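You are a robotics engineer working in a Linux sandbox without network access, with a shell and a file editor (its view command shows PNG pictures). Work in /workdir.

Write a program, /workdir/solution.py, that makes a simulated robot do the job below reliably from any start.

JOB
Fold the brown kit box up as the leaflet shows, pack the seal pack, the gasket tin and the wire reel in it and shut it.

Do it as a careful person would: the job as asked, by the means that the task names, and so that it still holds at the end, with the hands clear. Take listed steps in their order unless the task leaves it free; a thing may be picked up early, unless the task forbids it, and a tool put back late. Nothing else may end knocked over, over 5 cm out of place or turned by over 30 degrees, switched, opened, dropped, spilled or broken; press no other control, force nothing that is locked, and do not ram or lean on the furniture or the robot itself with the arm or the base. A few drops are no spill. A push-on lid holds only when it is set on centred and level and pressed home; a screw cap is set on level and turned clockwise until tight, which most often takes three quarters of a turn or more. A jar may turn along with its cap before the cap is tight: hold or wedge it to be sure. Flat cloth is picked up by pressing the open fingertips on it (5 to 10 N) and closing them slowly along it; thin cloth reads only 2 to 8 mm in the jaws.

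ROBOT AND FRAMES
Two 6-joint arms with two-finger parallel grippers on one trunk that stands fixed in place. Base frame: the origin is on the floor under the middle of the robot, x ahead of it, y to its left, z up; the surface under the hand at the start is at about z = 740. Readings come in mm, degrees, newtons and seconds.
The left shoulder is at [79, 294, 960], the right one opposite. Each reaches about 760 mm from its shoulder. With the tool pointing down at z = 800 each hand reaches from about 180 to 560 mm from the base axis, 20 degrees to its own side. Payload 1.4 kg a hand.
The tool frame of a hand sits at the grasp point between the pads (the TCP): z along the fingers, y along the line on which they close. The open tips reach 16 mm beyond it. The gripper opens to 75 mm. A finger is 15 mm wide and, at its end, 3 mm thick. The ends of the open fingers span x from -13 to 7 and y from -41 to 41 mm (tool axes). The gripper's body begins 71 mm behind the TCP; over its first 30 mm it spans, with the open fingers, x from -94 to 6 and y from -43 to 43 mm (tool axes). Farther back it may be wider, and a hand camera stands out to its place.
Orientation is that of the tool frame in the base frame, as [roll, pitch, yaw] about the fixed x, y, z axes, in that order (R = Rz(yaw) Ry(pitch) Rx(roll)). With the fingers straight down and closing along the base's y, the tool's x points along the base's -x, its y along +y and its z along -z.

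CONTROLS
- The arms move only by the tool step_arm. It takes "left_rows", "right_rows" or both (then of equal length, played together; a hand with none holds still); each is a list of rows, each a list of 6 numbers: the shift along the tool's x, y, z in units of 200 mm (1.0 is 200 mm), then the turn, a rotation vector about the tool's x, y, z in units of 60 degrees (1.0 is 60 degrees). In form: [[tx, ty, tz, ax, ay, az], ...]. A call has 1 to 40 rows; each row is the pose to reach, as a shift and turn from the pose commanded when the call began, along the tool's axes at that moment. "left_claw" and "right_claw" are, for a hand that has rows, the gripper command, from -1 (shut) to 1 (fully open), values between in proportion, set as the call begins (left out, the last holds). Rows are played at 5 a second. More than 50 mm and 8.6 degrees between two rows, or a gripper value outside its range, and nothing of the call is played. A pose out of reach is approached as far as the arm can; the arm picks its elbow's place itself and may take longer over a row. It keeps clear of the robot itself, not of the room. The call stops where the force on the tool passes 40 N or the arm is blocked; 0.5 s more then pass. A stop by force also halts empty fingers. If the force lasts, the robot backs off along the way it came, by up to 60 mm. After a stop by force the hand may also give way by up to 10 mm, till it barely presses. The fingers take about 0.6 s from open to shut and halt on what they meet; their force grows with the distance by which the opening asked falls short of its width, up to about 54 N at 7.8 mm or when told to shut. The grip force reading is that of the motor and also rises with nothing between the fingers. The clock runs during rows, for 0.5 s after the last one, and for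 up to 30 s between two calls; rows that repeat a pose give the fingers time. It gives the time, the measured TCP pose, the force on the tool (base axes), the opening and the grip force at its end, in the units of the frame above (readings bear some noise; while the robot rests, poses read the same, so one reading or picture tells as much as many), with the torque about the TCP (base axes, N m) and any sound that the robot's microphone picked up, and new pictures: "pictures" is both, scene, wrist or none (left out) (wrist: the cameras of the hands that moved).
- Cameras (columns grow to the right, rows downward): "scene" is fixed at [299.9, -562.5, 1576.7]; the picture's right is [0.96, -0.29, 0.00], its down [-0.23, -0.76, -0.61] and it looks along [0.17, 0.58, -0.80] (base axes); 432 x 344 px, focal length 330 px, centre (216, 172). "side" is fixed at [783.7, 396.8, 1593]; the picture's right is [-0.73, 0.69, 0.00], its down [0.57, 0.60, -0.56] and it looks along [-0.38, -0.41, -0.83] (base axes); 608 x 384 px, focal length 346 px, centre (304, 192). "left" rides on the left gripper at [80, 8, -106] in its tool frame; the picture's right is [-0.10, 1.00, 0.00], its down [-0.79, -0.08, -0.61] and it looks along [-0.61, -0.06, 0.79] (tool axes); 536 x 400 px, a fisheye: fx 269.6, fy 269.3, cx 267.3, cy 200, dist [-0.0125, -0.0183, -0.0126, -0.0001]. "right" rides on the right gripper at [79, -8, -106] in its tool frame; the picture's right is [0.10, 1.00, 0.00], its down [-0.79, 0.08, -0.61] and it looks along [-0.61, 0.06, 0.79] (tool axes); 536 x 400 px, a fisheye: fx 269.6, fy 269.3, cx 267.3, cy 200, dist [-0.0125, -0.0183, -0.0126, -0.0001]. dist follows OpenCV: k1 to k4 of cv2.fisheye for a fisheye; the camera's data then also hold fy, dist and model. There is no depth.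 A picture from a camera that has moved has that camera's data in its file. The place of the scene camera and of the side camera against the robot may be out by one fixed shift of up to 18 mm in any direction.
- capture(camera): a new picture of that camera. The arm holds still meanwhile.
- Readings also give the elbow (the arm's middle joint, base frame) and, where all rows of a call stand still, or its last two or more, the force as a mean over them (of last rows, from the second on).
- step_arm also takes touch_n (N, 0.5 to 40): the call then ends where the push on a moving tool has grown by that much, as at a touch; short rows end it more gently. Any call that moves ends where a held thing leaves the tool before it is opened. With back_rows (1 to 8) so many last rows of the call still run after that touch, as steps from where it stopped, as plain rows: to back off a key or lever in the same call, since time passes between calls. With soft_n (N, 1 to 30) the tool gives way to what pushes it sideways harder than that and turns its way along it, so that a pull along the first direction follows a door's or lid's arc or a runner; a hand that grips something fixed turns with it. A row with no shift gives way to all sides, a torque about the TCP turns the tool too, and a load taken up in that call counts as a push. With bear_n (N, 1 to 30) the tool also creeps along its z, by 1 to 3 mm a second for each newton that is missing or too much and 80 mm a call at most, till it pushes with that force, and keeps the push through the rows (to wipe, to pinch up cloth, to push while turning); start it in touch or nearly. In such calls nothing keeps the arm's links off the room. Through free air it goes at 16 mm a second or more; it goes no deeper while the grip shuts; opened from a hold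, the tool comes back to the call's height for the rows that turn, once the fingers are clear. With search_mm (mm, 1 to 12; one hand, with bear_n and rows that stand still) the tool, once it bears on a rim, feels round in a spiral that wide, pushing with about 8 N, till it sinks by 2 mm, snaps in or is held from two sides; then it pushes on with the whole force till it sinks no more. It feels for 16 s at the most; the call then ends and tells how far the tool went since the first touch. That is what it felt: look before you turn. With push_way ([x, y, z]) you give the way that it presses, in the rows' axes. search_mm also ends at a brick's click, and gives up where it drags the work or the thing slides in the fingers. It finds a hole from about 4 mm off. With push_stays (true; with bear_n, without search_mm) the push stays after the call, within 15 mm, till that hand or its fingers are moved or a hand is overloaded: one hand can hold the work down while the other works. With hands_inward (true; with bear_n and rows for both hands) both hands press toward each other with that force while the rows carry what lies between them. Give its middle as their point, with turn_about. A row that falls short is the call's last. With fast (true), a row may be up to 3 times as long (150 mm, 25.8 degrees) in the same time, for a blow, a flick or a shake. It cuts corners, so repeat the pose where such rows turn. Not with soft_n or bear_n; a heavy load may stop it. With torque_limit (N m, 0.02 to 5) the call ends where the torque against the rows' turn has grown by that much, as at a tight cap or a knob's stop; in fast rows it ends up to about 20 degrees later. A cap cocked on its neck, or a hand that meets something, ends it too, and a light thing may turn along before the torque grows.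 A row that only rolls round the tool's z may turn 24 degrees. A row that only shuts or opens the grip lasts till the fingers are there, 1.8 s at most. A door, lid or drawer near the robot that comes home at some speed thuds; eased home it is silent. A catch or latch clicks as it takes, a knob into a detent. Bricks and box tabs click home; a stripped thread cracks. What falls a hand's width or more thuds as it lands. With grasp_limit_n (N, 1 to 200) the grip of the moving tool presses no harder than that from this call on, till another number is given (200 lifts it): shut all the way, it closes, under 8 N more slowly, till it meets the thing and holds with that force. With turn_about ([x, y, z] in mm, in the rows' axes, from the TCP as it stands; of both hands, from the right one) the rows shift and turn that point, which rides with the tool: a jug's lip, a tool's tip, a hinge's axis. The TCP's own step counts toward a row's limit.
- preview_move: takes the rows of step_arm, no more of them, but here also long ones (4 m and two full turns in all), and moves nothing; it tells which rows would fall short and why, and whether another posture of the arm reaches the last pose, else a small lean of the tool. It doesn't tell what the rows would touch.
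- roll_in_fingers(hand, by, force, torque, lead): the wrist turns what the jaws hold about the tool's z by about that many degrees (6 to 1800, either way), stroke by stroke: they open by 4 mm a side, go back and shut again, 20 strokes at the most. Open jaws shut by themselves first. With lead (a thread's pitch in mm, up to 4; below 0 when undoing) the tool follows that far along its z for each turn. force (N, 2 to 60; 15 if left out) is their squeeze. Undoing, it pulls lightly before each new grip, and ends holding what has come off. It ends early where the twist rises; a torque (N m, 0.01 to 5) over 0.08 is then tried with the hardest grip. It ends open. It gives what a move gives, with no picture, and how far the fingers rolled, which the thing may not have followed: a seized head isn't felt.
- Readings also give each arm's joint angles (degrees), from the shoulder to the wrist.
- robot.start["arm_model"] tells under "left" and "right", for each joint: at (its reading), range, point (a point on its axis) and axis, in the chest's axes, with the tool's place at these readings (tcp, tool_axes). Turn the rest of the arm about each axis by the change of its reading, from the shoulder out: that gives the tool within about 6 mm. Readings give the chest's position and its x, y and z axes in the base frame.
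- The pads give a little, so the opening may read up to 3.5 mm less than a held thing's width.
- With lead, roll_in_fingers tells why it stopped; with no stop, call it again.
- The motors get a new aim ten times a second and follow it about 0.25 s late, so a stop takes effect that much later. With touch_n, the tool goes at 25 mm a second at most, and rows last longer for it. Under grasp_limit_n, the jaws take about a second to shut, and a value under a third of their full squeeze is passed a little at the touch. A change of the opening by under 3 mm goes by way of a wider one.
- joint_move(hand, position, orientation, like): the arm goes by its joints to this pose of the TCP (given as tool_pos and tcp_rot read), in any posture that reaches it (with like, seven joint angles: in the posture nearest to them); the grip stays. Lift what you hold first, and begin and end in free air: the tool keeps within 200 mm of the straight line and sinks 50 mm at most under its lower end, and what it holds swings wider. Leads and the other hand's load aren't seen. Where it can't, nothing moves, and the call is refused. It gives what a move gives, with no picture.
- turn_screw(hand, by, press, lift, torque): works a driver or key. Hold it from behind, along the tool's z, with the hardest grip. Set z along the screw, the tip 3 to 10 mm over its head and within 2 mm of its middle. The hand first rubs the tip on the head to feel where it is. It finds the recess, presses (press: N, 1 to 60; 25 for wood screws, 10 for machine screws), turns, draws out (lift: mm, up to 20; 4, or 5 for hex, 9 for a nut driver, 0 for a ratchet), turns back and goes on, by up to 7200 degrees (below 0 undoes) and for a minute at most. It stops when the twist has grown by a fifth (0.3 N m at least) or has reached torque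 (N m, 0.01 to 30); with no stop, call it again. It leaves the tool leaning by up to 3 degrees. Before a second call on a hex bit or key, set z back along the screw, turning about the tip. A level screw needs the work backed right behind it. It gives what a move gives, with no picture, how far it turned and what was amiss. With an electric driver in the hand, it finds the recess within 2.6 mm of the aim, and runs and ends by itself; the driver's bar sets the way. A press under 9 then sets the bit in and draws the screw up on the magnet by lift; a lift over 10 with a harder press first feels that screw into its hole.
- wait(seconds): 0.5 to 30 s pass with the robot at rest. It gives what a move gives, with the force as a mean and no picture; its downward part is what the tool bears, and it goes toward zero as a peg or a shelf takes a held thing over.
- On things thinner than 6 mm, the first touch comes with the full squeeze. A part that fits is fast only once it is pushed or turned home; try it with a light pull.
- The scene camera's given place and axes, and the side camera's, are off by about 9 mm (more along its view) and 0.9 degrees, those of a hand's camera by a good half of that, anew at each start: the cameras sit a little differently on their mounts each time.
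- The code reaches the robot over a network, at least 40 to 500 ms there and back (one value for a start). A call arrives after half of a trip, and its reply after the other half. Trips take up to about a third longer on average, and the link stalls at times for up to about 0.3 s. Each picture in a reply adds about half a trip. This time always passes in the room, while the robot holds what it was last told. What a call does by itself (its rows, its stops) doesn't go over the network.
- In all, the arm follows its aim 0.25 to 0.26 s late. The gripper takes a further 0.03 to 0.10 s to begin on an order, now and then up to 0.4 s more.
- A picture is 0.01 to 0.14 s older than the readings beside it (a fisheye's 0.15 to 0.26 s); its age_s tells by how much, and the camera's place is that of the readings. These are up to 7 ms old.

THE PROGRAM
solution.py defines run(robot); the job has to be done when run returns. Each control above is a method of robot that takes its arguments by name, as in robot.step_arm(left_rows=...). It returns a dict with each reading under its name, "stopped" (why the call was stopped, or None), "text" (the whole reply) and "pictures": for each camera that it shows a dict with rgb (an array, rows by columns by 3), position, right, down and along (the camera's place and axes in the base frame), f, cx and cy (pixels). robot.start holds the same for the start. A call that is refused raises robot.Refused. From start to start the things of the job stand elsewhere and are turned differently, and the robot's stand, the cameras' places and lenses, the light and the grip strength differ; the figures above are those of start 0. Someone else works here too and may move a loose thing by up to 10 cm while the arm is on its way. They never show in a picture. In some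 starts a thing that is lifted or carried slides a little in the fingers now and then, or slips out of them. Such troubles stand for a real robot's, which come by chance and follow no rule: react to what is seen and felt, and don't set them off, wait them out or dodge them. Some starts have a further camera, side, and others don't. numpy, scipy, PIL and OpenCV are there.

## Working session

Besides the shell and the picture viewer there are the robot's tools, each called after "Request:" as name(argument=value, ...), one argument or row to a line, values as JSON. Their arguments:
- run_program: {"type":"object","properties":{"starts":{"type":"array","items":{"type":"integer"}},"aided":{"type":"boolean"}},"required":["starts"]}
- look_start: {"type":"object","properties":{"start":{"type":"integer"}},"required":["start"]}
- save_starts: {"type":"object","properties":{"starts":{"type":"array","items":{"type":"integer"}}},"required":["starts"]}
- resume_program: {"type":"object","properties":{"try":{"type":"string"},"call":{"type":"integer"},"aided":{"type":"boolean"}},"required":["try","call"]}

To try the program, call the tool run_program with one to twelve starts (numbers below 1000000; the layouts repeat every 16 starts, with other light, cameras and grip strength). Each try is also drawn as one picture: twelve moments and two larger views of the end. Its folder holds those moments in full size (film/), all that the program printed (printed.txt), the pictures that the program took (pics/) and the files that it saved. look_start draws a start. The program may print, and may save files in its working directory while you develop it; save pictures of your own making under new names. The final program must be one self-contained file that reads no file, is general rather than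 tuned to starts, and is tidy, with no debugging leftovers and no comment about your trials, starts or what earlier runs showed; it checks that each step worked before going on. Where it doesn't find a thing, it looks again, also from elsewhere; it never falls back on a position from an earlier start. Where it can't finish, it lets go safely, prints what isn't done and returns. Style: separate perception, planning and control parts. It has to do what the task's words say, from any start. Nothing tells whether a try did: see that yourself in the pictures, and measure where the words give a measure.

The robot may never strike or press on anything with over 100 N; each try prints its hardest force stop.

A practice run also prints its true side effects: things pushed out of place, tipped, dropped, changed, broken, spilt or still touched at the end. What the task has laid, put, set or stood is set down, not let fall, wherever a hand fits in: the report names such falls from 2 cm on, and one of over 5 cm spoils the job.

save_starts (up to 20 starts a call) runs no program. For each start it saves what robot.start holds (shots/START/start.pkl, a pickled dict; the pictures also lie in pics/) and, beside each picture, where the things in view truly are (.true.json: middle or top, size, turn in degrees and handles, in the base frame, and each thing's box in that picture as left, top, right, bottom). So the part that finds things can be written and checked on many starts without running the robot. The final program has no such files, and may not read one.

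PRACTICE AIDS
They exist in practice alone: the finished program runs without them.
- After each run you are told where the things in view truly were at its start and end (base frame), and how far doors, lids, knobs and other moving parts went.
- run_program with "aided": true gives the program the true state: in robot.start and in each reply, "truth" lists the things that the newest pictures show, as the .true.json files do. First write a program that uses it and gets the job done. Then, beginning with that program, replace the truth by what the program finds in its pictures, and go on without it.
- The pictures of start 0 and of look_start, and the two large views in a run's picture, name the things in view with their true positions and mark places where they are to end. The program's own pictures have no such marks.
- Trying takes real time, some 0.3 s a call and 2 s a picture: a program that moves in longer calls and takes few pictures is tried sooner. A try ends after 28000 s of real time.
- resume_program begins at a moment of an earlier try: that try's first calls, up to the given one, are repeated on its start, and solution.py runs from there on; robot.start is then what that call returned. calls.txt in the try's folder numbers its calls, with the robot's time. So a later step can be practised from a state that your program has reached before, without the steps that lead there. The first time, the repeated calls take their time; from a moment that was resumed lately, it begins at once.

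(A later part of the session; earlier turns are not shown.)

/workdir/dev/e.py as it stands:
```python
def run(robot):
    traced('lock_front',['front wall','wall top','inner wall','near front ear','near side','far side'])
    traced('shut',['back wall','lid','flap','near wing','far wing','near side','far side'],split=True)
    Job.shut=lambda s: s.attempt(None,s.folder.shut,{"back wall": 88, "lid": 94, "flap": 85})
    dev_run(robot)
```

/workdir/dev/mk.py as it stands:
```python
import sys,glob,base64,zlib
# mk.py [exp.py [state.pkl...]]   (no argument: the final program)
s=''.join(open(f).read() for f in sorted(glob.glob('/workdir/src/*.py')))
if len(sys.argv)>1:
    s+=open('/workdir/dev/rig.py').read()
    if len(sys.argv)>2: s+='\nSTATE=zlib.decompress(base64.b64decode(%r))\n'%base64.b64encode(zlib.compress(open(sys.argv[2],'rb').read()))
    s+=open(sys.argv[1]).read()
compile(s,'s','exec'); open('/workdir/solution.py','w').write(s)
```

```bash
cd /workdir && python3 dev/mk.py dev/e.py && cat src/52_folds.py && cat src/20_box.py
```

```text
class Pin:
    """Shut fingers that press a flat panel onto the table."""

    def __init__(self, hand, u, v, along, camera_side=-X, force=18, floor=CARD):
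        self.hand, self.other = hand, other_hand(hand)
        self.place, self.along, self.camera_side, self.force = vec(u, v, floor), along, camera_side, force

    def over(self, frame, height):
        return hand_pose(frame, self.place + height * Z, self.along, self.camera_side)

    def pressing(self, frame, along_u=0, along_v=0):
        return Push(self.over(frame, 0), frame.R @ (along_u, along_v, -self.force))


def jaw(offset):
    """The tip of one finger, this far from the middle of the jaws."""
    return vec(3, offset, 16)


def astride(box, v, z, tilt, offset=0, force=None, lean=0.1):
    """Jaws that close along v in the middle plane of the box, tilted to point towards the front, with one tip at v, z."""
    return hand_pose(box.pose, (0, v, z), (lean, sin(tilt), -cos(tilt)), -X, jaw(offset), force and (0, *force))


def on_panel(box, name, angles, place, along, camera_side, point=TIP):
    """A hand that rides with a panel; it is described on the flat blank."""
    return hand_pose(box.pose @ panel_pose(name, angles), place, along, camera_side, point)


def backed_off(pose, distance):
    return pose @ Pose((0, 0, -distance))


def flap_height(box):
    return box.panels["flap"]((0, -323.5, 0))[2] - TABLE_Z


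def lid_lift(box, angle, push):
    """A fingertip that pushes on the edge of the flap, so that friction carries it up with the finger."""
    radius = 242 - angle ** 2 / 200
    force = (push * cos(angle) + sin(angle), cos(angle) - push * sin(angle))
    return astride(box, -81.5 - radius * cos(angle), radius * sin(angle), 10, -38, force)


def lid_handle(box, angle, push=0, lift=0, bend=0):
    """A pinch on the flap of the raised lid."""
    up, tip = vec(0, -cos(angle), sin(angle)), vec(0, -cos(angle + bend), sin(angle + bend))
    return hand_pose(box.pose, vec(-20, -130.5, 1.5) + 153 * up + 14 * tip, 0.1 * X - tip, -X,
                     force=lift * np.cross(up, X) - push * up)


def lid_lever(box, s, angle, lean, push=0):
    """The pinch on the upright lid while it rolls the blank about the crease of one side."""
    crease = vec(s * 86.5, 0, 1.5)
    arm = turn(Y, s * angle) @ (vec(-20, -130.5, 168.5) - crease)
    return hand_pose(box.pose, crease + arm, (sin(lean), 0, -cos(lean)), -X, force=s * push * np.cross(Y, unit(arm) * (1, 0, 1)))


class SideSweep:
    """One finger of the left hand that lifts a side and pushes it over."""

    OPENING = 50

    def __init__(self, box, s):
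        self.box, self.s = box, s
        self.along = vec(0.1 if s == FAR else 0.15, -0.6, -1)

    def finger(self, place, force=None):
        camera_side = (-0.1 if self.s == FAR else 0, 0.6, 0)
        return hand_pose(self.box.pose, place, self.along, camera_side, (6, self.s * self.OPENING / 2, 16), force)

    def axes(self, angle):
        """The directions in which the side folds on, in which it rises, and of its crease."""
        return np.column_stack([(-self.s * sin(angle), 0, cos(angle)), (self.s * cos(angle), 0, sin(angle)), Y])

    def on_side(self, angle, offset):
        return vec(self.s * 86.5, 35, 1.5) + self.axes(angle) @ offset

    def outside(self, u, v, z):
        return self.finger((self.s * u, v, z))

    def lifting(self, angle):
        force = (-self.s * np.interp(angle, (22, 45, 90), (6, 4, 3)), 0, np.interp(angle, (22, 60, 90), (1.5, 1, 0)))
        return self.finger(self.on_side(angle, (-1.5, 49, 0)) + 14 * unit(self.along), force)

    def folding(self, angle, gap=0):
        return self.finger(self.on_side(angle, (-2 - gap, 37, -7))), self.box.pose.R @ self.axes(angle)


def ear_grip(box, s, t, angle):
    """A pinch from above on an ear of an upright side."""
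    reach, camera_side, leans = (44, t, (0.35, 0.3, 0.15)) if s == FAR else (27, -t, (0.1, -0.05, -0.1))
    return on_panel(box, ear(s, t), {side(s): 86, ear(s, t): angle}, (s * 108.5, t * (78.2 + reach), 1.5),
                    (-s, -t * np.interp(angle, (0, 90, 140), leans), 0), camera_side * Y)


def tipping_grip(box, angle, lift=0):
    """A pinch on the near side while it tips the box about the crease of the front wall."""
    crease, R = vec(0, 81.5, 1.5), turn(X, -angle)
    return hand_pose(box.pose, crease + R @ (vec(-89, -35, 28) - crease), turn(X, -0.2 * angle) @ (0.1, 0.2, -1), -Y,
                     force=lift * R @ Z)


def front_lift(box, angle, push):
    """A fingertip behind the inner wall while the front wall rises."""
    v, z = 81.5 + 86 * cos(angle) + 2 * sin(angle), 1.5 + 86 * sin(angle) - 2 * cos(angle)
    return astride(box, v, z, -np.interp(angle, (60, 90), (40, 20)), 25, (-push * sin(angle), push * cos(angle)))


def front_fold(box, angle):
    """The same fingertip while it bends the inner wall over the upright front wall, and the axes of its push."""
    out, onward = vec(0, cos(angle), sin(angle)), vec(0, -sin(angle), cos(angle))
    _, v, z = vec(0, 81.5, 50.4) + 38 * out - 3 * onward
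    return astride(box, v, z, -20, 25), box.pose.R @ np.column_stack([onward, out, X])


ROLL = ("front wall", "wall top", "inner wall")
ROLL_OPENING = 46


def on_inner_wall(box, angles, reach, force=None, gap=2):
    """The inner one of two fingertips on the outside of the inner wall, this far from its crease."""
    _, v, z = panel_pose("inner wall", dict(zip(ROLL, angles)))((0, 137.4 + reach, -gap))
    return astride(box, v, z, -28, -ROLL_OPENING / 2, force)


def behind_front(box, v, z, tilt, force=None):
    """The outer one of two fingertips behind the front wall, while the inner one is over the inner wall."""
    return astride(box, v, z, tilt, ROLL_OPENING / 2, force)


def flap_grip(box, wall, lid, flap, u):
    """A pinch on the flap at these angles of the back wall, the lid and the flap."""
    return on_panel(box, "flap", {"back wall": wall, "lid": lid, "flap": flap}, (u, -298, 1.5), (0.1, 1, 0), -X)


def wing_grip(box, s, angle, flipped=False):
    """A pinch on a wing from its front end. Flipped, the hand is turned over, which suits the end of the far wing's fold."""
    lean, camera_side = (40, s) if flipped else (10, -s)
    return on_panel(box, wing(s), {**box.values, wing(s): angle}, (s * (110 if flipped else 112), -245 if flipped else -248, 1.5),
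                    (-s * sin(lean), cos(lean), 0), camera_side * X)


def lid_press(box, slope, opening, force, v=-83):
    """Open jaws with one fingertip on the back wall and the other on the lid, which rises at this slope."""
    tilt = slope + math.degrees(math.asin((1.5 + 18.4 * cos(slope)) / (opening + 3)))
    pose = astride(box, v, 32, tilt, -opening / 2, lean=0.15 * cos(tilt) + 0.05)
    return Push(pose, box.pose.R @ (0, *force), jaw(opening / 2))
# ---------------------------------------------------------------- the box

# Box frame: origin on the table under the middle of the base; u away from the robot, v from the lid to the front wall.
CARD = 3.0
NEAR, FAR = -1, 1
FRONT, BACK = 1, -1


class Panel:
    """A stiff piece of the blank: its outline when flat (anticlockwise), and the crease that joins it to its parent."""

    def __init__(self, parent, outline, crease=(0, 0), outward=(0, 1)):
        self.parent = parent
        self.outline = np.array([(u, v, CARD / 2) for u, v in outline])
        self.crease = vec(*crease, CARD / 2)
        self.axis = np.cross(vec(*outward, 0), Z)
        self.rim, self.rim_normals = rim_points(self.outline, 5)
        hull = self.outline[cv2.convexHull(self.outline[:, :2].astype(np.float32), returnPoints=False)[:, 0]]
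        self.normals = np.array([unit(np.cross(b - a, Z)) for a, b in zip(hull, np.roll(hull, -1, 0))])
        self.extents = (self.normals * hull).sum(1)

    def fold(self, angle):
        R = turn(self.axis, angle)
        return Pose(self.crease - R @ self.crease, R)

    def covers(self, points):
        return (points @ self.normals.T < self.extents).all(-1)


def rim_points(outline, spacing):
    """Points along the sides of a level polygon, and the outward direction at each."""
    points, normals = [], []
    for a, b in zip(outline, np.roll(outline, -1, 0)):
        count = round(np.linalg.norm(b - a) / spacing)
        points += [a + (b - a) * (k + 0.5) / count for k in range(count)]
        normals += [unit(np.cross(b - a, Z))] * count
    return np.array(points), np.array(normals)


def mirrored(half):
    return half + [(-u, v) for u, v in reversed(half)]


def side(s):
    return "near side" if s == NEAR else "far side"


def ear(s, t):
    return ("near " if s == NEAR else "far ") + ("front ear" if t == FRONT else "back ear")


def wing(s):
    return "near wing" if s == NEAR else "far wing"


def make_panels():
    panels = {
        "base": Panel(None, mirrored([(86.5, -81.5), (86.5, 81.5)])),
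        "front wall": Panel("base", mirrored([(86.5, 81.5), (86.5, 130.4)]), (0, 81.5), (0, 1)),
        "wall top": Panel("front wall", mirrored([(84.5, 130.4), (84.5, 137.4)]), (0, 130.4), (0, 1)),
        "inner wall": Panel("wall top", mirrored([(83.5, 137.4), (80.5, 184.5), (65, 184.5), (64, 187.3), (30, 187.3),
                                                  (29, 184.5)]), (0, 137.4), (0, 1)),
        "back wall": Panel("base", mirrored([(86.5, -130.5), (86.5, -81.5)]), (0, -81.5), (0, -1)),
        "lid": Panel("back wall", mirrored([(82, -283.5), (82, -130.5)]), (0, -130.5), (0, -1)),
        "flap": Panel("lid", mirrored([(64, -323.5), (77, -283.5)]), (0, -283.5), (0, -1)),
    }
    for s in (NEAR, FAR):
        def on_side(points):
            return [(s * u, v) for u, v in points][::s]
        panels[side(s)] = Panel("base", on_side([(86.5, -78.2), (135.5, -78.2), (135.5, 78.2), (86.5, 78.2)]),
                                (s * 86.5, 0), (s, 0))
        panels[ear(s, FRONT)] = Panel(side(s), on_side([(89, 78.2), (133.5, 78.2), (133.5, 117.5), (123, 137.3),
                                                        (89, 137.3)]), (0, 78.2), (0, 1))
        panels[ear(s, BACK)] = Panel(side(s), on_side([(89, -135.5), (123, -135.5), (133.3, -114), (133.3, -78.2),
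                                                       (89, -78.2)]), (0, -78.2), (0, -1))
        panels[wing(s)] = Panel("lid", on_side([(82, -275.8), (121.7, -260.7), (121.7, -183.5), (112.5, -164.7),
                                                (103.5, -151.9), (94.7, -143.6), (82, -137.2)]), (s * 82, 0), (s, 0))
    return panels


PANELS = make_panels()


def panel_pose(name, angles):
    """Takes points of the flat blank to where they are in the box frame at these crease angles."""
    panel = PANELS[name]
    if panel.parent is None:
        return Pose()
    return panel_pose(panel.parent, angles) @ panel.fold(angles.get(name, 0))


class Box:
    """Where the box stands (x, y, yaw) and how far each crease is folded."""

    NAMES = ["x", "y", "yaw"] + [name for name in PANELS if name != "base"]

    def __init__(self, values):
        self.values = {name: float(values.get(name, 0)) for name in self.NAMES}
        self.pose = table_pose(self["x"], self["y"], self["yaw"])
        self.panels = {"base": self.pose}
        for name in self.NAMES[3:]:
            self.panels[name] = self.panels[PANELS[name].parent] @ PANELS[name].fold(self[name])

    def __getitem__(self, name):
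        return self.values[name]

    def changed(self, values):
        return Box({**self.values, **values})

    def rates(self, name, points):
        """How fast points of a panel move with each of the box's values."""
        rates = np.zeros((len(self.NAMES), len(points), 3))
        rates[:3] = np.broadcast_arrays(X, Y, np.radians(np.cross(Z, points - self.pose.p)))
        while name != "base":
            panel, pose = PANELS[name], self.panels[name]
            rates[self.NAMES.index(name)] = np.radians(np.cross(pose.R @ panel.axis, points - pose(panel.crease)))
            name = panel.parent
        return rates

    def first_hit(self, eye, points):
        """Where the ray from the eye through each point meets card first, as a share of the way to the point.

        Also gives the upward part of the normal of that face; the more it has, the brighter it is lit.
        """
        first, upward = np.full(len(points), np.inf), np.zeros(len(points))
        for name, panel in PANELS.items():
            pose = self.panels[name]
            start, rays = pose.inverse()(eye), (points - eye) @ pose.R
            share = (CARD / 2 - start[2]) / (rays[:, 2] + 1e-9)
            hit = (share > 0) & (share < first) & panel.covers(start + share[:, None] * rays)
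            first[hit], upward[hit] = share[hit], pose.R[2, 2] * np.sign(start[2])
        return first, upward
```

Request:
run_program(
  starts=[0,2,3,5,11,12],
  aided=true,
)

```text
start 0: the program ran to its end; ended at 1222 s after 488 calls; force stops 0; side effects: none; picture: runs/060_start0/film.png
truly, at the start (base frame, mm): brown kit box middle [478.0, 70.0, 741.0], turned 166.0 degrees; seal pack middle [410.0, 310.0, 750.0], turned 142.0 degrees; brown kit box inside top [478.0, 69.0, 743.0], turned 166.0 degrees; gasket tin middle [625.0, 303.0, 749.0], turned -106.0 degrees; wire reel middle [470.0, -361.0, 749.0], turned 126.0 degrees; brown kit box right lid wing middle [331.0, -110.0, 741.0], turned to 0.0 degrees (shut 90.0, open 0.0); brown kit box right front ear middle [396.0, 201.0, 741.0], turned to -0.0 degrees (shut 90.0, open 0.0); brown kit box right back ear middle [346.0, -6.0, 741.0], turned to 0.0 degrees (shut 90.0, open 0.0); brown kit box right side middle [370.0, 97.0, 741.0], turned to 0.0 degrees (shut 90.0, open 0.0); brown kit box lid middle [429.0, -131.0, 741.0], turned to -0.0 degrees (shut 90.0, open 0.0); brown kit box back wall middle [453.0, -33.0, 741.0], turned to -0.0 degrees (shut 90.0, open 0.0); brown kit box lid flap middle [407.0, -225.0, 741.0], turned to 0.0 degrees (shut 90.0, open 0.0); brown kit box front wall middle [503.0, 174.0, 741.0], turned to -0.0 degrees (shut 90.0, open 0.0); brown kit box wall top middle [510.0, 201.0, 741.0], turned to -0.0 degrees (shut 90.0, open 0.0); brown kit box inner wall middle [516.0, 227.0, 741.0], turned to -0.0 degrees (shut 90.0, open 0.0); brown kit box left lid wing middle [527.0, -158.0, 741.0], turned to 0.0 degrees (shut 90.0, open 0.0)
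truly, at the end (base frame, mm): brown kit box middle [482.0, 43.0, 741.0], turned 174.0 degrees; seal pack middle [449.0, 77.0, 753.0], turned 176.0 degrees; brown kit box inside top [482.0, 42.0, 743.0], turned 174.0 degrees; gasket tin middle [525.0, 68.0, 752.0], turned -132.0 degrees; wire reel middle [489.0, 5.0, 752.0], turned 60.0 degrees; brown kit box lid middle [472.0, -54.0, 855.0], turned to 49.5 degrees (shut 90.0, open 0.0); brown kit box right front ear middle [433.0, 127.0, 767.0], turned to 89.6 degrees (shut 90.0, open 0.0); brown kit box lid flap middle [475.0, -21.0, 937.0], turned to 57.9 degrees (shut 90.0, open 0.0); brown kit box wall top middle [490.0, 121.0, 791.0], turned to 80.1 degrees (shut 90.0, open 0.0); brown kit box left lid wing middle [556.0, -44.0, 855.0], turned to 87.6 degrees (shut 90.0, open 0.0); brown kit box right lid wing middle [392.0, -26.0, 855.0], turned to 87.6 degrees (shut 90.0, open 0.0); brown kit box front wall middle [491.0, 125.0, 766.0], turned to 89.5 degrees (shut 90.0, open 0.0); brown kit box inner wall middle [490.0, 118.0, 768.0], turned to 98.9 degrees (shut 90.0, open 0.0); brown kit box back wall middle [472.0, -53.0, 761.0], turned to 51.3 degrees (shut 90.0, open 0.0); brown kit box left back ear middle [533.0, -41.0, 767.0], turned to 88.9 degrees (shut 90.0, open 0.0); brown kit box right back ear middle [415.0, -29.0, 767.0], turned to 88.9 degrees (shut 90.0, open 0.0)
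truly, parts that move: brown kit box right lid wing turns from 90 (shut) to 0 (open) degrees: 0 at the start, 0 to 154.4 on the way, 87.6 at the end; brown kit box right front ear turns from 90 (shut) to 0 (open) degrees: -0 at the start, -1 to 147.8 on the way, 89.6 at the end; brown kit box right back ear turns from 90 (shut) to 0 (open) degrees: 0 at the start, -1 to 154.8 on the way, 88.9 at the end; brown kit box right side turns from 90 (shut) to 0 (open) degrees: 0 at the start, 0 to 134.7 on the way, 88.7 at the end; brown kit box lid turns from 90 (shut) to 0 (open) degrees: -0 at the start, -0.1 to 85.5 on the way, 49.5 at the end; brown kit box back wall turns from 90 (shut) to 0 (open) degrees: -0 at the start, -1.6 to 90.6 on the way, 51.3 at the end; brown kit box lid flap turns from 90 (shut) to 0 (open) degrees: 0 at the start, -16.5 to 110.4 on the way, 57.9 at the end; brown kit box front wall turns from 90 (shut) to 0 (open) degrees: -0 at the start, -1 to 94.9 on the way, 89.5 at the end
reached 13

start 2: the program ran to its end; ended at 797 s after 332 calls; force stops 0; side effects: none; picture: runs/060_start2/film.png
truly, at the start (base frame, mm): brown kit box middle [366.0, 74.0, 741.0], turned 158.0 degrees; seal pack middle [246.0, 334.0, 750.0], turned 58.0 degrees; brown kit box inside top [365.0, 72.0, 743.0], turned 158.0 degrees; gasket tin middle [487.0, 304.0, 749.0], turned 85.0 degrees; wire reel middle [268.0, -343.0, 749.0], turned 75.0 degrees; brown kit box lid middle [287.0, -118.0, 741.0], turned to -0.0 degrees (shut 90.0, open 0.0); brown kit box back wall middle [326.0, -25.0, 741.0], turned to -0.0 degrees (shut 90.0, open 0.0); brown kit box right lid wing middle [193.0, -83.0, 741.0], turned to 0.0 degrees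 (shut 90.0, open 0.0); brown kit box right back ear middle [223.0, 18.0, 741.0], turned to 0.0 degrees (shut 90.0, open 0.0); brown kit box right front ear middle [304.0, 215.0, 741.0], turned to -0.0 degrees (shut 90.0, open 0.0); brown kit box lid flap middle [251.0, -207.0, 741.0], turned to 0.0 degrees (shut 90.0, open 0.0); brown kit box left lid wing middle [380.0, -159.0, 741.0], turned to 0.0 degrees (shut 90.0, open 0.0); brown kit box wall top middle [417.0, 198.0, 741.0], turned to -0.0 degrees (shut 90.0, open 0.0); brown kit box inner wall middle [427.0, 223.0, 741.0], turned to -0.0 degrees (shut 90.0, open 0.0); brown kit box front wall middle [406.0, 172.0, 741.0], turned to -0.0 degrees (shut 90.0, open 0.0); brown kit box left back ear middle [429.0, -66.0, 741.0], turned to 0.0 degrees (shut 90.0, open 0.0)
truly, at the end (base frame, mm): brown kit box middle [416.0, 28.0, 741.0], turned 178.0 degrees; seal pack middle [246.0, 334.0, 750.0], turned 58.0 degrees; brown kit box inside top [416.0, 26.0, 743.0], turned 178.0 degrees; gasket tin middle [487.0, 304.0, 749.0], turned 85.0 degrees; wire reel middle [268.0, -343.0, 749.0], turned 75.0 degrees; brown kit box inner wall middle [419.0, 117.0, 796.0], turned to 69.1 degrees (shut 90.0, open 0.0); brown kit box wall top middle [420.0, 139.0, 784.0], turned to 37.4 degrees (shut 90.0, open 0.0); brown kit box right lid wing middle [308.0, -175.0, 768.0], turned to 0.1 degrees (shut 90.0, open 0.0); brown kit box lid middle [409.0, -176.0, 767.0], turned to 15.4 degrees (shut 90.0, open 0.0); brown kit box right back ear middle [350.0, -49.0, 770.0], turned to 88.0 degrees (shut 90.0, open 0.0); brown kit box front wall middle [419.0, 124.0, 761.0], turned to 52.7 degrees (shut 90.0, open 0.0); brown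 kit box left front ear middle [481.0, 106.0, 771.0], turned to 85.2 degrees (shut 90.0, open 0.0); brown kit box right front ear middle [357.0, 111.0, 770.0], turned to 84.6 degrees (shut 90.0, open 0.0); brown kit box back wall middle [412.0, -78.0, 743.0], turned to 2.4 degrees (shut 90.0, open 0.0); brown kit box lid flap middle [406.0, -264.0, 802.0], turned to 17.9 degrees (shut 90.0, open 0.0); brown kit box left back ear middle [477.0, -54.0, 771.0], turned to 86.9 degrees (shut 90.0, open 0.0)
truly, parts that move: brown kit box lid turns from 90 (shut) to 0 (open) degrees: -0 at the start, -0.1 to 82.7 on the way, 15.4 at the end; brown kit box back wall turns from 90 (shut) to 0 (open) degrees: -0 at the start, -0 to 21.9 on the way, 2.4 at the end; brown kit box right lid wing turns from 90 (shut) to 0 (open) degrees: 0 at the start, 0 to 0.1 on the way, 0.1 at the end; brown kit box right back ear turns from 90 (shut) to 0 (open) degrees: 0 at the start, -3 to 154.8 on the way, 88 at the end; brown kit box right front ear turns from 90 (shut) to 0 (open) degrees: -0 at the start, -3 to 145 on the way, 84.6 at the end; brown kit box lid flap turns from 90 (shut) to 0 (open) degrees: 0 at the start, 0 to 40.2 on the way, 17.9 at the end; brown kit box left lid wing turns from 90 (shut) to 0 (open) degrees: 0 at the start, 0 to 0.1 on the way, 0.1 at the end; brown kit box wall top turns from 90 (shut) to 0 (open) degrees: -0 at the start, -0 to 69.1 on the way, 37.4 at the end
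reached 7

start 3: the program ran to its end; ended at 809 s after 324 calls; force stops 0; side effects: none; picture: runs/060_start3/film.png
truly, at the start (base frame, mm): brown kit box middle [386.0, -195.0, 741.0], turned 149.0 degrees; seal pack middle [330.0, 199.0, 750.0], turned 167.0 degrees; brown kit box inside top [386.0, -196.0, 743.0], turned 149.0 degrees; gasket tin middle [448.0, 172.0, 749.0], turned -145.0 degrees; wire reel middle [262.0, -565.0, 749.0], turned -54.0 degrees; brown kit box right front ear middle [347.0, -45.0, 741.0], turned to -0.0 degrees (shut 90.0, open 0.0); brown kit box right side middle [291.0, -137.0, 741.0], turned to 0.0 degrees (shut 90.0, open 0.0); brown kit box lid middle [279.0, -372.0, 741.0], turned to -0.0 degrees (shut 90.0, open 0.0); brown kit box back wall middle [332.0, -286.0, 741.0], turned to -0.0 degrees (shut 90.0, open 0.0); brown kit box left lid wing middle [364.0, -427.0, 741.0], turned to 0.0 degrees (shut 90.0, open 0.0); brown kit box wall top middle [456.0, -80.0, 741.0], turned to -0.0 degrees (shut 90.0, open 0.0); brown kit box front wall middle [441.0, -103.0, 741.0], turned to -0.0 degrees (shut 90.0, open 0.0); brown kit box inner wall middle [470.0, -56.0, 741.0], turned to 0.0 degrees (shut 90.0, open 0.0); brown kit box left back ear middle [427.0, -342.0, 741.0], turned to 0.0 degrees (shut 90.0, open 0.0); brown kit box right lid wing middle [191.0, -323.0, 741.0], turned to 0.0 degrees (shut 90.0, open 0.0); brown kit box right back ear middle [237.0, -228.0, 741.0], turned to 0.0 degrees (shut 90.0, open 0.0)
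truly, at the end (base frame, mm): brown kit box middle [430.0, 20.0, 742.0], turned -180.0 degrees; seal pack middle [263.0, 287.0, 750.0], turned -103.0 degrees; brown kit box inside top [430.0, 18.0, 743.0], turned -180.0 degrees; gasket tin middle [479.0, 324.0, 749.0], turned -105.0 degrees; wire reel middle [262.0, -565.0, 749.0], turned -54.0 degrees; brown kit box right back ear middle [366.0, -60.0, 771.0], turned to 87.2 degrees (shut 90.0, open 0.0); brown kit box right lid wing middle [330.0, -188.0, 763.0], turned to 0.3 degrees (shut 90.0, open 0.0); brown kit box lid middle [431.0, -185.0, 762.0], turned to 15.5 degrees (shut 90.0, open 0.0); brown kit box back wall middle [430.0, -86.0, 741.0], turned to -0.0 degrees (shut 90.0, open 0.0); brown kit box inner wall middle [429.0, 120.0, 795.0], turned to 65.1 degrees (shut 90.0, open 0.0); brown kit box lid flap middle [432.0, -275.0, 793.0], turned to 16.9 degrees (shut 90.0, open 0.0); brown kit box left back ear middle [494.0, -58.0, 771.0], turned to 88.9 degrees (shut 90.0, open 0.0); brown kit box wall top middle [429.0, 139.0, 777.0], turned to 36.6 degrees (shut 90.0, open 0.0); brown kit box left front ear middle [491.0, 100.0, 771.0], turned to 86.0 degrees (shut 90.0, open 0.0); brown kit box right side middle [339.0, 19.0, 766.0], turned to 79.6 degrees (shut 90.0, open 0.0); brown kit box left lid wing middle [532.0, -187.0, 763.0], turned to 0.1 degrees (shut 90.0, open 0.0)
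truly, parts that move: brown kit box right front ear turns from 90 (shut) to 0 (open) degrees: -0 at the start, -0 to 148.2 on the way, 86.5 at the end; brown kit box right side turns from 90 (shut) to 0 (open) degrees: 0 at the start, 0 to 134.1 on the way, 79.6 at the end; brown kit box lid turns from 90 (shut) to 0 (open) degrees: -0 at the start, -0 to 84.7 on the way, 15.5 at the end; brown kit box back wall turns from 90 (shut) to 0 (open) degrees: -0 at the start, -1.4 to 13.7 on the way, -0 at the end; brown kit box left lid wing turns from 90 (shut) to 0 (open) degrees: 0 at the start, 0 to 0.2 on the way, 0.1 at the end; brown kit box wall top turns from 90 (shut) to 0 (open) degrees: -0 at the start, -0.2 to 68.5 on the way, 36.6 at the end; brown kit box front wall turns from 90 (shut) to 0 (open) degrees: -0 at the start, -0.1 to 94.1 on the way, 41.3 at the end; brown kit box inner wall turns from 90 (shut) to 0 (open) degrees: 0 at the start, 0 to 111.5 on the way, 65.1 at the end
reached 7

start 5: the program ran to its end; ended at 877 s after 332 calls; force stops 0; side effects: none; picture: runs/060_start5/film.png
truly, at the start (base frame, mm): brown kit box middle [474.0, -52.0, 741.0], turned 157.0 degrees; seal pack middle [512.0, 242.0, 750.0], turned 68.0 degrees; brown kit box inside top [473.0, -53.0, 743.0], turned 157.0 degrees; gasket tin middle [400.0, 180.0, 749.0], turned 57.0 degrees; wire reel middle [448.0, -413.0, 749.0], turned -43.0 degrees; brown kit box right back ear middle [330.0, -105.0, 741.0], turned to 0.0 degrees (shut 90.0, open 0.0); brown kit box right lid wing middle [298.0, -205.0, 741.0], turned to 0.0 degrees (shut 90.0, open 0.0); brown kit box back wall middle [432.0, -150.0, 741.0], turned to -0.0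 degrees (shut 90.0, open 0.0); brown kit box right side middle [372.0, -8.0, 741.0], turned to -0.0 degrees (shut 90.0, open 0.0); ring nut middle [425.0, 620.0, 748.0], turned -90.0 degrees; diaphragm middle [470.0, 525.0, 751.0], turned -90.0 degrees; brown kit box lid middle [392.0, -242.0, 741.0], turned to -0.0 degrees (shut 90.0, open 0.0); brown kit box lid flap middle [354.0, -331.0, 741.0], turned to 0.0 degrees (shut 90.0, open 0.0); scrap tray middle [530.0, 385.0, 752.0], turned -90.0 degrees; brown kit box right front ear middle [414.0, 91.0, 741.0], turned to -0.0 degrees (shut 90.0, open 0.0); brown kit box left back ear middle [534.0, -193.0, 741.0], turned to 0.0 degrees (shut 90.0, open 0.0)
truly, at the end (base frame, mm): brown kit box middle [459.0, 29.0, 742.0], turned 179.0 degrees; seal pack middle [402.0, 337.0, 750.0], turned -113.0 degrees; brown kit box inside top [459.0, 27.0, 743.0], turned 179.0 degrees; gasket tin middle [386.0, 412.0, 749.0], turned 57.0 degrees; wire reel middle [448.0, -413.0, 749.0], turned -43.0 degrees; brown kit box inner wall middle [461.0, 116.0, 795.0], turned to 66.6 degrees (shut 90.0, open 0.0); brown kit box wall top middle [462.0, 139.0, 784.0], turned to 41.3 degrees (shut 90.0, open 0.0); brown kit box right lid wing middle [353.0, -176.0, 763.0], turned to 0.3 degrees (shut 90.0, open 0.0); brown kit box right back ear middle [393.0, -49.0, 771.0], turned to 88.3 degrees (shut 90.0, open 0.0); brown kit box front wall middle [462.0, 125.0, 761.0], turned to 53.0 degrees (shut 90.0, open 0.0); brown kit box lid middle [454.0, -176.0, 762.0], turned to 15.8 degrees (shut 90.0, open 0.0); brown kit box left front ear middle [523.0, 107.0, 771.0], turned to 85.7 degrees (shut 90.0, open 0.0); brown kit box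 right front ear middle [399.0, 111.0, 771.0], turned to 85.6 degrees (shut 90.0, open 0.0); brown kit box back wall middle [456.0, -78.0, 741.0], turned to -0.0 degrees (shut 90.0, open 0.0); brown kit box lid flap middle [451.0, -266.0, 794.0], turned to 17.0 degrees (shut 90.0, open 0.0); brown kit box left back ear middle [521.0, -52.0, 771.0], turned to 88.5 degrees (shut 90.0, open 0.0)
truly, parts that move: brown kit box right back ear turns from 90 (shut) to 0 (open) degrees: 0 at the start, -0.1 to 155.7 on the way, 88.3 at the end; brown kit box right lid wing turns from 90 (shut) to 0 (open) degrees: 0 at the start, 0 to 0.5 on the way, 0.3 at the end; brown kit box back wall turns from 90 (shut) to 0 (open) degrees: -0 at the start, -1.3 to 12.8 on the way, -0 at the end; brown kit box right side turns from 90 (shut) to 0 (open) degrees: -0 at the start, -0 to 133.9 on the way, 79.5 at the end; brown kit box lid turns from 90 (shut) to 0 (open) degrees: -0 at the start, -0 to 84.4 on the way, 15.8 at the end; brown kit box lid flap turns from 90 (shut) to 0 (open) degrees: 0 at the start, -0.1 to 38.9 on the way, 17 at the end; brown kit box right front ear turns from 90 (shut) to 0 (open) degrees: -0 at the start, -0 to 148.3 on the way, 85.6 at the end; brown kit box left back ear turns from 90 (shut) to 0 (open) degrees: 0 at the start, -1.1 to 156.9 on the way, 88.5 at the end
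reached 7

start 11: the program ran to its end; ended at 849 s after 356 calls; force stops 3, the hardest at 41 N; side effects: none; picture: runs/060_start11/film.png
truly, at the start (base frame, mm): brown kit box middle [325.0, -53.0, 741.0], turned -160.0 degrees; seal pack middle [272.0, 235.0, 750.0], turned 14.0 degrees; brown kit box inside top [325.0, -54.0, 743.0], turned -160.0 degrees; gasket tin middle [443.0, 264.0, 749.0], turned -27.0 degrees; wire reel middle [350.0, -468.0, 749.0], turned 81.0 degrees; brown kit box wall top middle [278.0, 73.0, 741.0], turned to -0.0 degrees (shut 90.0, open 0.0); brown kit box front wall middle [288.0, 47.0, 741.0], turned to -0.0 degrees (shut 90.0, open 0.0); brown kit box inner wall middle [269.0, 99.0, 741.0], turned to 0.0 degrees (shut 90.0, open 0.0); brown kit box left front ear middle [392.0, 86.0, 741.0], turned to -0.0 degrees (shut 90.0, open 0.0); brown kit box left side middle [429.0, -15.0, 741.0], turned to 0.0 degrees (shut 90.0, open 0.0); brown kit box right front ear middle [183.0, 10.0, 741.0], turned to -0.0 degrees (shut 90.0, open 0.0); brown kit box right back ear middle [257.0, -190.0, 741.0], turned to 0.0 degrees (shut 90.0, open 0.0); brown kit box back wall middle [361.0, -153.0, 741.0], turned to -0.0 degrees (shut 90.0, open 0.0); brown kit box right side middle [220.0, -91.0, 741.0], turned to 0.0 degrees (shut 90.0, open 0.0); brown kit box right lid wing middle [302.0, -285.0, 741.0], turned to 0.0 degrees (shut 90.0, open 0.0); brown kit box lid middle [396.0, -247.0, 741.0], turned to 0.0 degrees (shut 90.0, open 0.0)
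truly, at the end (base frame, mm): brown kit box middle [410.0, 18.0, 741.0], turned -177.0 degrees; seal pack middle [260.0, 308.0, 750.0], turned 104.0 degrees; brown kit box inside top [410.0, 16.0, 743.0], turned -177.0 degrees; gasket tin middle [482.0, 312.0, 749.0], turned -28.0 degrees; wire reel middle [350.0, -468.0, 749.0], turned 81.0 degrees; brown kit box inner wall middle [405.0, 106.0, 801.0], turned to 40.4 degrees (shut 90.0, open 0.0); brown kit box wall top middle [404.0, 127.0, 785.0], turned to 52.3 degrees (shut 90.0, open 0.0); brown kit box right lid wing middle [322.0, -195.0, 765.0], turned to 0.0 degrees (shut 90.0, open 0.0); brown kit box right back ear middle [349.0, -66.0, 772.0], turned to 87.7 degrees (shut 90.0, open 0.0); brown kit box left front ear middle [467.0, 102.0, 771.0], turned to 85.6 degrees (shut 90.0, open 0.0); brown kit box front wall middle [404.0, 114.0, 761.0], turned to 54.0 degrees (shut 90.0, open 0.0); brown kit box lid middle [423.0, -186.0, 764.0], turned to 16.6 degrees (shut 90.0, open 0.0); brown kit box right front ear middle [341.0, 94.0, 773.0], turned to 85.8 degrees (shut 90.0, open 0.0); brown kit box back wall middle [417.0, -88.0, 742.0], turned to 0.1 degrees (shut 90.0, open 0.0); brown kit box right side middle [318.0, 12.0, 765.0], turned to 75.3 degrees (shut 90.0, open 0.0); brown kit box lid flap middle [428.0, -276.0, 797.0], turned to 17.5 degrees (shut 90.0, open 0.0)
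truly, parts that move: brown kit box wall top turns from 90 (shut) to 0 (open) degrees: -0 at the start, -0 to 91 on the way, 52.3 at the end; brown kit box front wall turns from 90 (shut) to 0 (open) degrees: -0 at the start, -0.1 to 95 on the way, 54 at the end; brown kit box inner wall turns from 90 (shut) to 0 (open) degrees: 0 at the start, 0 to 74.6 on the way, 40.4 at the end; brown kit box left front ear turns from 90 (shut) to 0 (open) degrees: -0 at the start, -2 to 148 on the way, 85.6 at the end; brown kit box left side turns from 90 (shut) to 0 (open) degrees: 0 at the start, 0 to 135.3 on the way, 79.9 at the end; brown kit box right front ear turns from 90 (shut) to 0 (open) degrees: -0 at the start, -0 to 147.2 on the way, 85.8 at the end; brown kit box right back ear turns from 90 (shut) to 0 (open) degrees: 0 at the start, 0 to 154.9 on the way, 87.7 at the end; brown kit box back wall turns from 90 (shut) to 0 (open) degrees: -0 at the start, -0.3 to 14.3 on the way, 0.1 at the end
reached 7

start 12: the program ran to its end; ended at 1098 s after 447 calls; force stops 0; side effects: none; picture: runs/060_start12/film.png
truly, at the start (base frame, mm): brown kit box middle [424.0, 27.0, 741.0], turned -175.0 degrees; seal pack middle [353.0, 302.0, 750.0], turned 137.0 degrees; brown kit box inside top [425.0, 25.0, 743.0], turned -175.0 degrees; gasket tin middle [560.0, 323.0, 749.0], turned 17.0 degrees; wire reel middle [328.0, -395.0, 749.0], turned -145.0 degrees; brown kit box right back ear middle [322.0, -88.0, 741.0], turned to 0.0 degrees (shut 90.0, open 0.0); brown kit box right side middle [314.0, 18.0, 741.0], turned to 0.0 degrees (shut 90.0, open 0.0); diaphragm middle [370.0, 575.0, 751.0], turned -90.0 degrees; brown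 kit box right lid wing middle [341.0, -191.0, 741.0], turned to 0.0 degrees (shut 90.0, open 0.0); scrap tray middle [430.0, 435.0, 752.0], turned -90.0 degrees; brown kit box back wall middle [433.0, -79.0, 741.0], turned to -0.0 degrees (shut 90.0, open 0.0); ring nut middle [325.0, 670.0, 748.0], turned -90.0 degrees; brown kit box right front ear middle [305.0, 125.0, 741.0], turned to -0.0 degrees (shut 90.0, open 0.0); brown kit box lid middle [441.0, -180.0, 741.0], turned to 0.0 degrees (shut 90.0, open 0.0); brown kit box front wall middle [416.0, 133.0, 741.0], turned to -0.0 degrees (shut 90.0, open 0.0); torn diaphragm middle [500.0, 575.0, 751.0], turned -90.0 degrees
truly, at the end (base frame, mm): brown kit box middle [422.0, 49.0, 741.0], turned -179.0 degrees; seal pack middle [404.0, 77.0, 753.0], turned -177.0 degrees; brown kit box inside top [422.0, 47.0, 743.0], turned -179.0 degrees; gasket tin middle [469.0, 81.0, 752.0], turned 118.0 degrees; wire reel middle [438.0, 11.0, 752.0], turned 35.0 degrees; brown kit box wall top middle [421.0, 127.0, 791.0], turned to 80.1 degrees (shut 90.0, open 0.0); brown kit box left front ear middle [478.0, 128.0, 766.0], turned to 89.6 degrees (shut 90.0, open 0.0); brown kit box inner wall middle [421.0, 123.0, 768.0], turned to 98.9 degrees (shut 90.0, open 0.0); brown kit box front wall middle [421.0, 130.0, 766.0], turned to 89.5 degrees (shut 90.0, open 0.0); brown kit box lid flap middle [421.0, 119.0, 764.0], turned to 85.2 degrees (shut 90.0, open 0.0); brown kit box lid middle [422.0, 42.0, 787.0], turned to 94.6 degrees (shut 90.0, open 0.0); brown kit box right front ear middle [364.0, 126.0, 766.0], turned to 89.6 degrees (shut 90.0, open 0.0); brown kit box left lid wing middle [505.0, 45.0, 768.0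], turned to 88.0 degrees (shut 90.0, open 0.0); brown kit box left side middle [509.0, 50.0, 766.0], turned to 89.7 degrees (shut 90.0, open 0.0); brown kit box right back ear middle [364.0, -30.0, 766.0], turned to 90.6 degrees (shut 90.0, open 0.0); brown kit box back wall middle [423.0, -34.0, 766.0], turned to 87.7 degrees (shut 90.0, open 0.0)
truly, parts that move: brown kit box right back ear turns from 90 (shut) to 0 (open) degrees: 0 at the start, -0.7 to 154.1 on the way, 90.6 at the end; brown kit box right side turns from 90 (shut) to 0 (open) degrees: 0 at the start, 0 to 134.6 on the way, 88.7 at the end; brown kit box right lid wing turns from 90 (shut) to 0 (open) degrees: 0 at the start, 0 to 146.5 on the way, 86.1 at the end; brown kit box back wall turns from 90 (shut) to 0 (open) degrees: -0 at the start, -2.7 to 90.5 on the way, 87.7 at the end; brown kit box right front ear turns from 90 (shut) to 0 (open) degrees: -0 at the start, -0.7 to 146.8 on the way, 89.6 at the end; brown kit box lid turns from 90 (shut) to 0 (open) degrees: 0 at the start, -0.1 to 94.6 on the way, 94.6 at the end; brown kit box front wall turns from 90 (shut) to 0 (open) degrees: -0 at the start, -0.1 to 94.2 on the way, 89.5 at the end; brown kit box inner wall turns from 90 (shut) to 0 (open) degrees: 0 at the start, 0 to 111.1 on the way, 98.9 at the end
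reached 13
```

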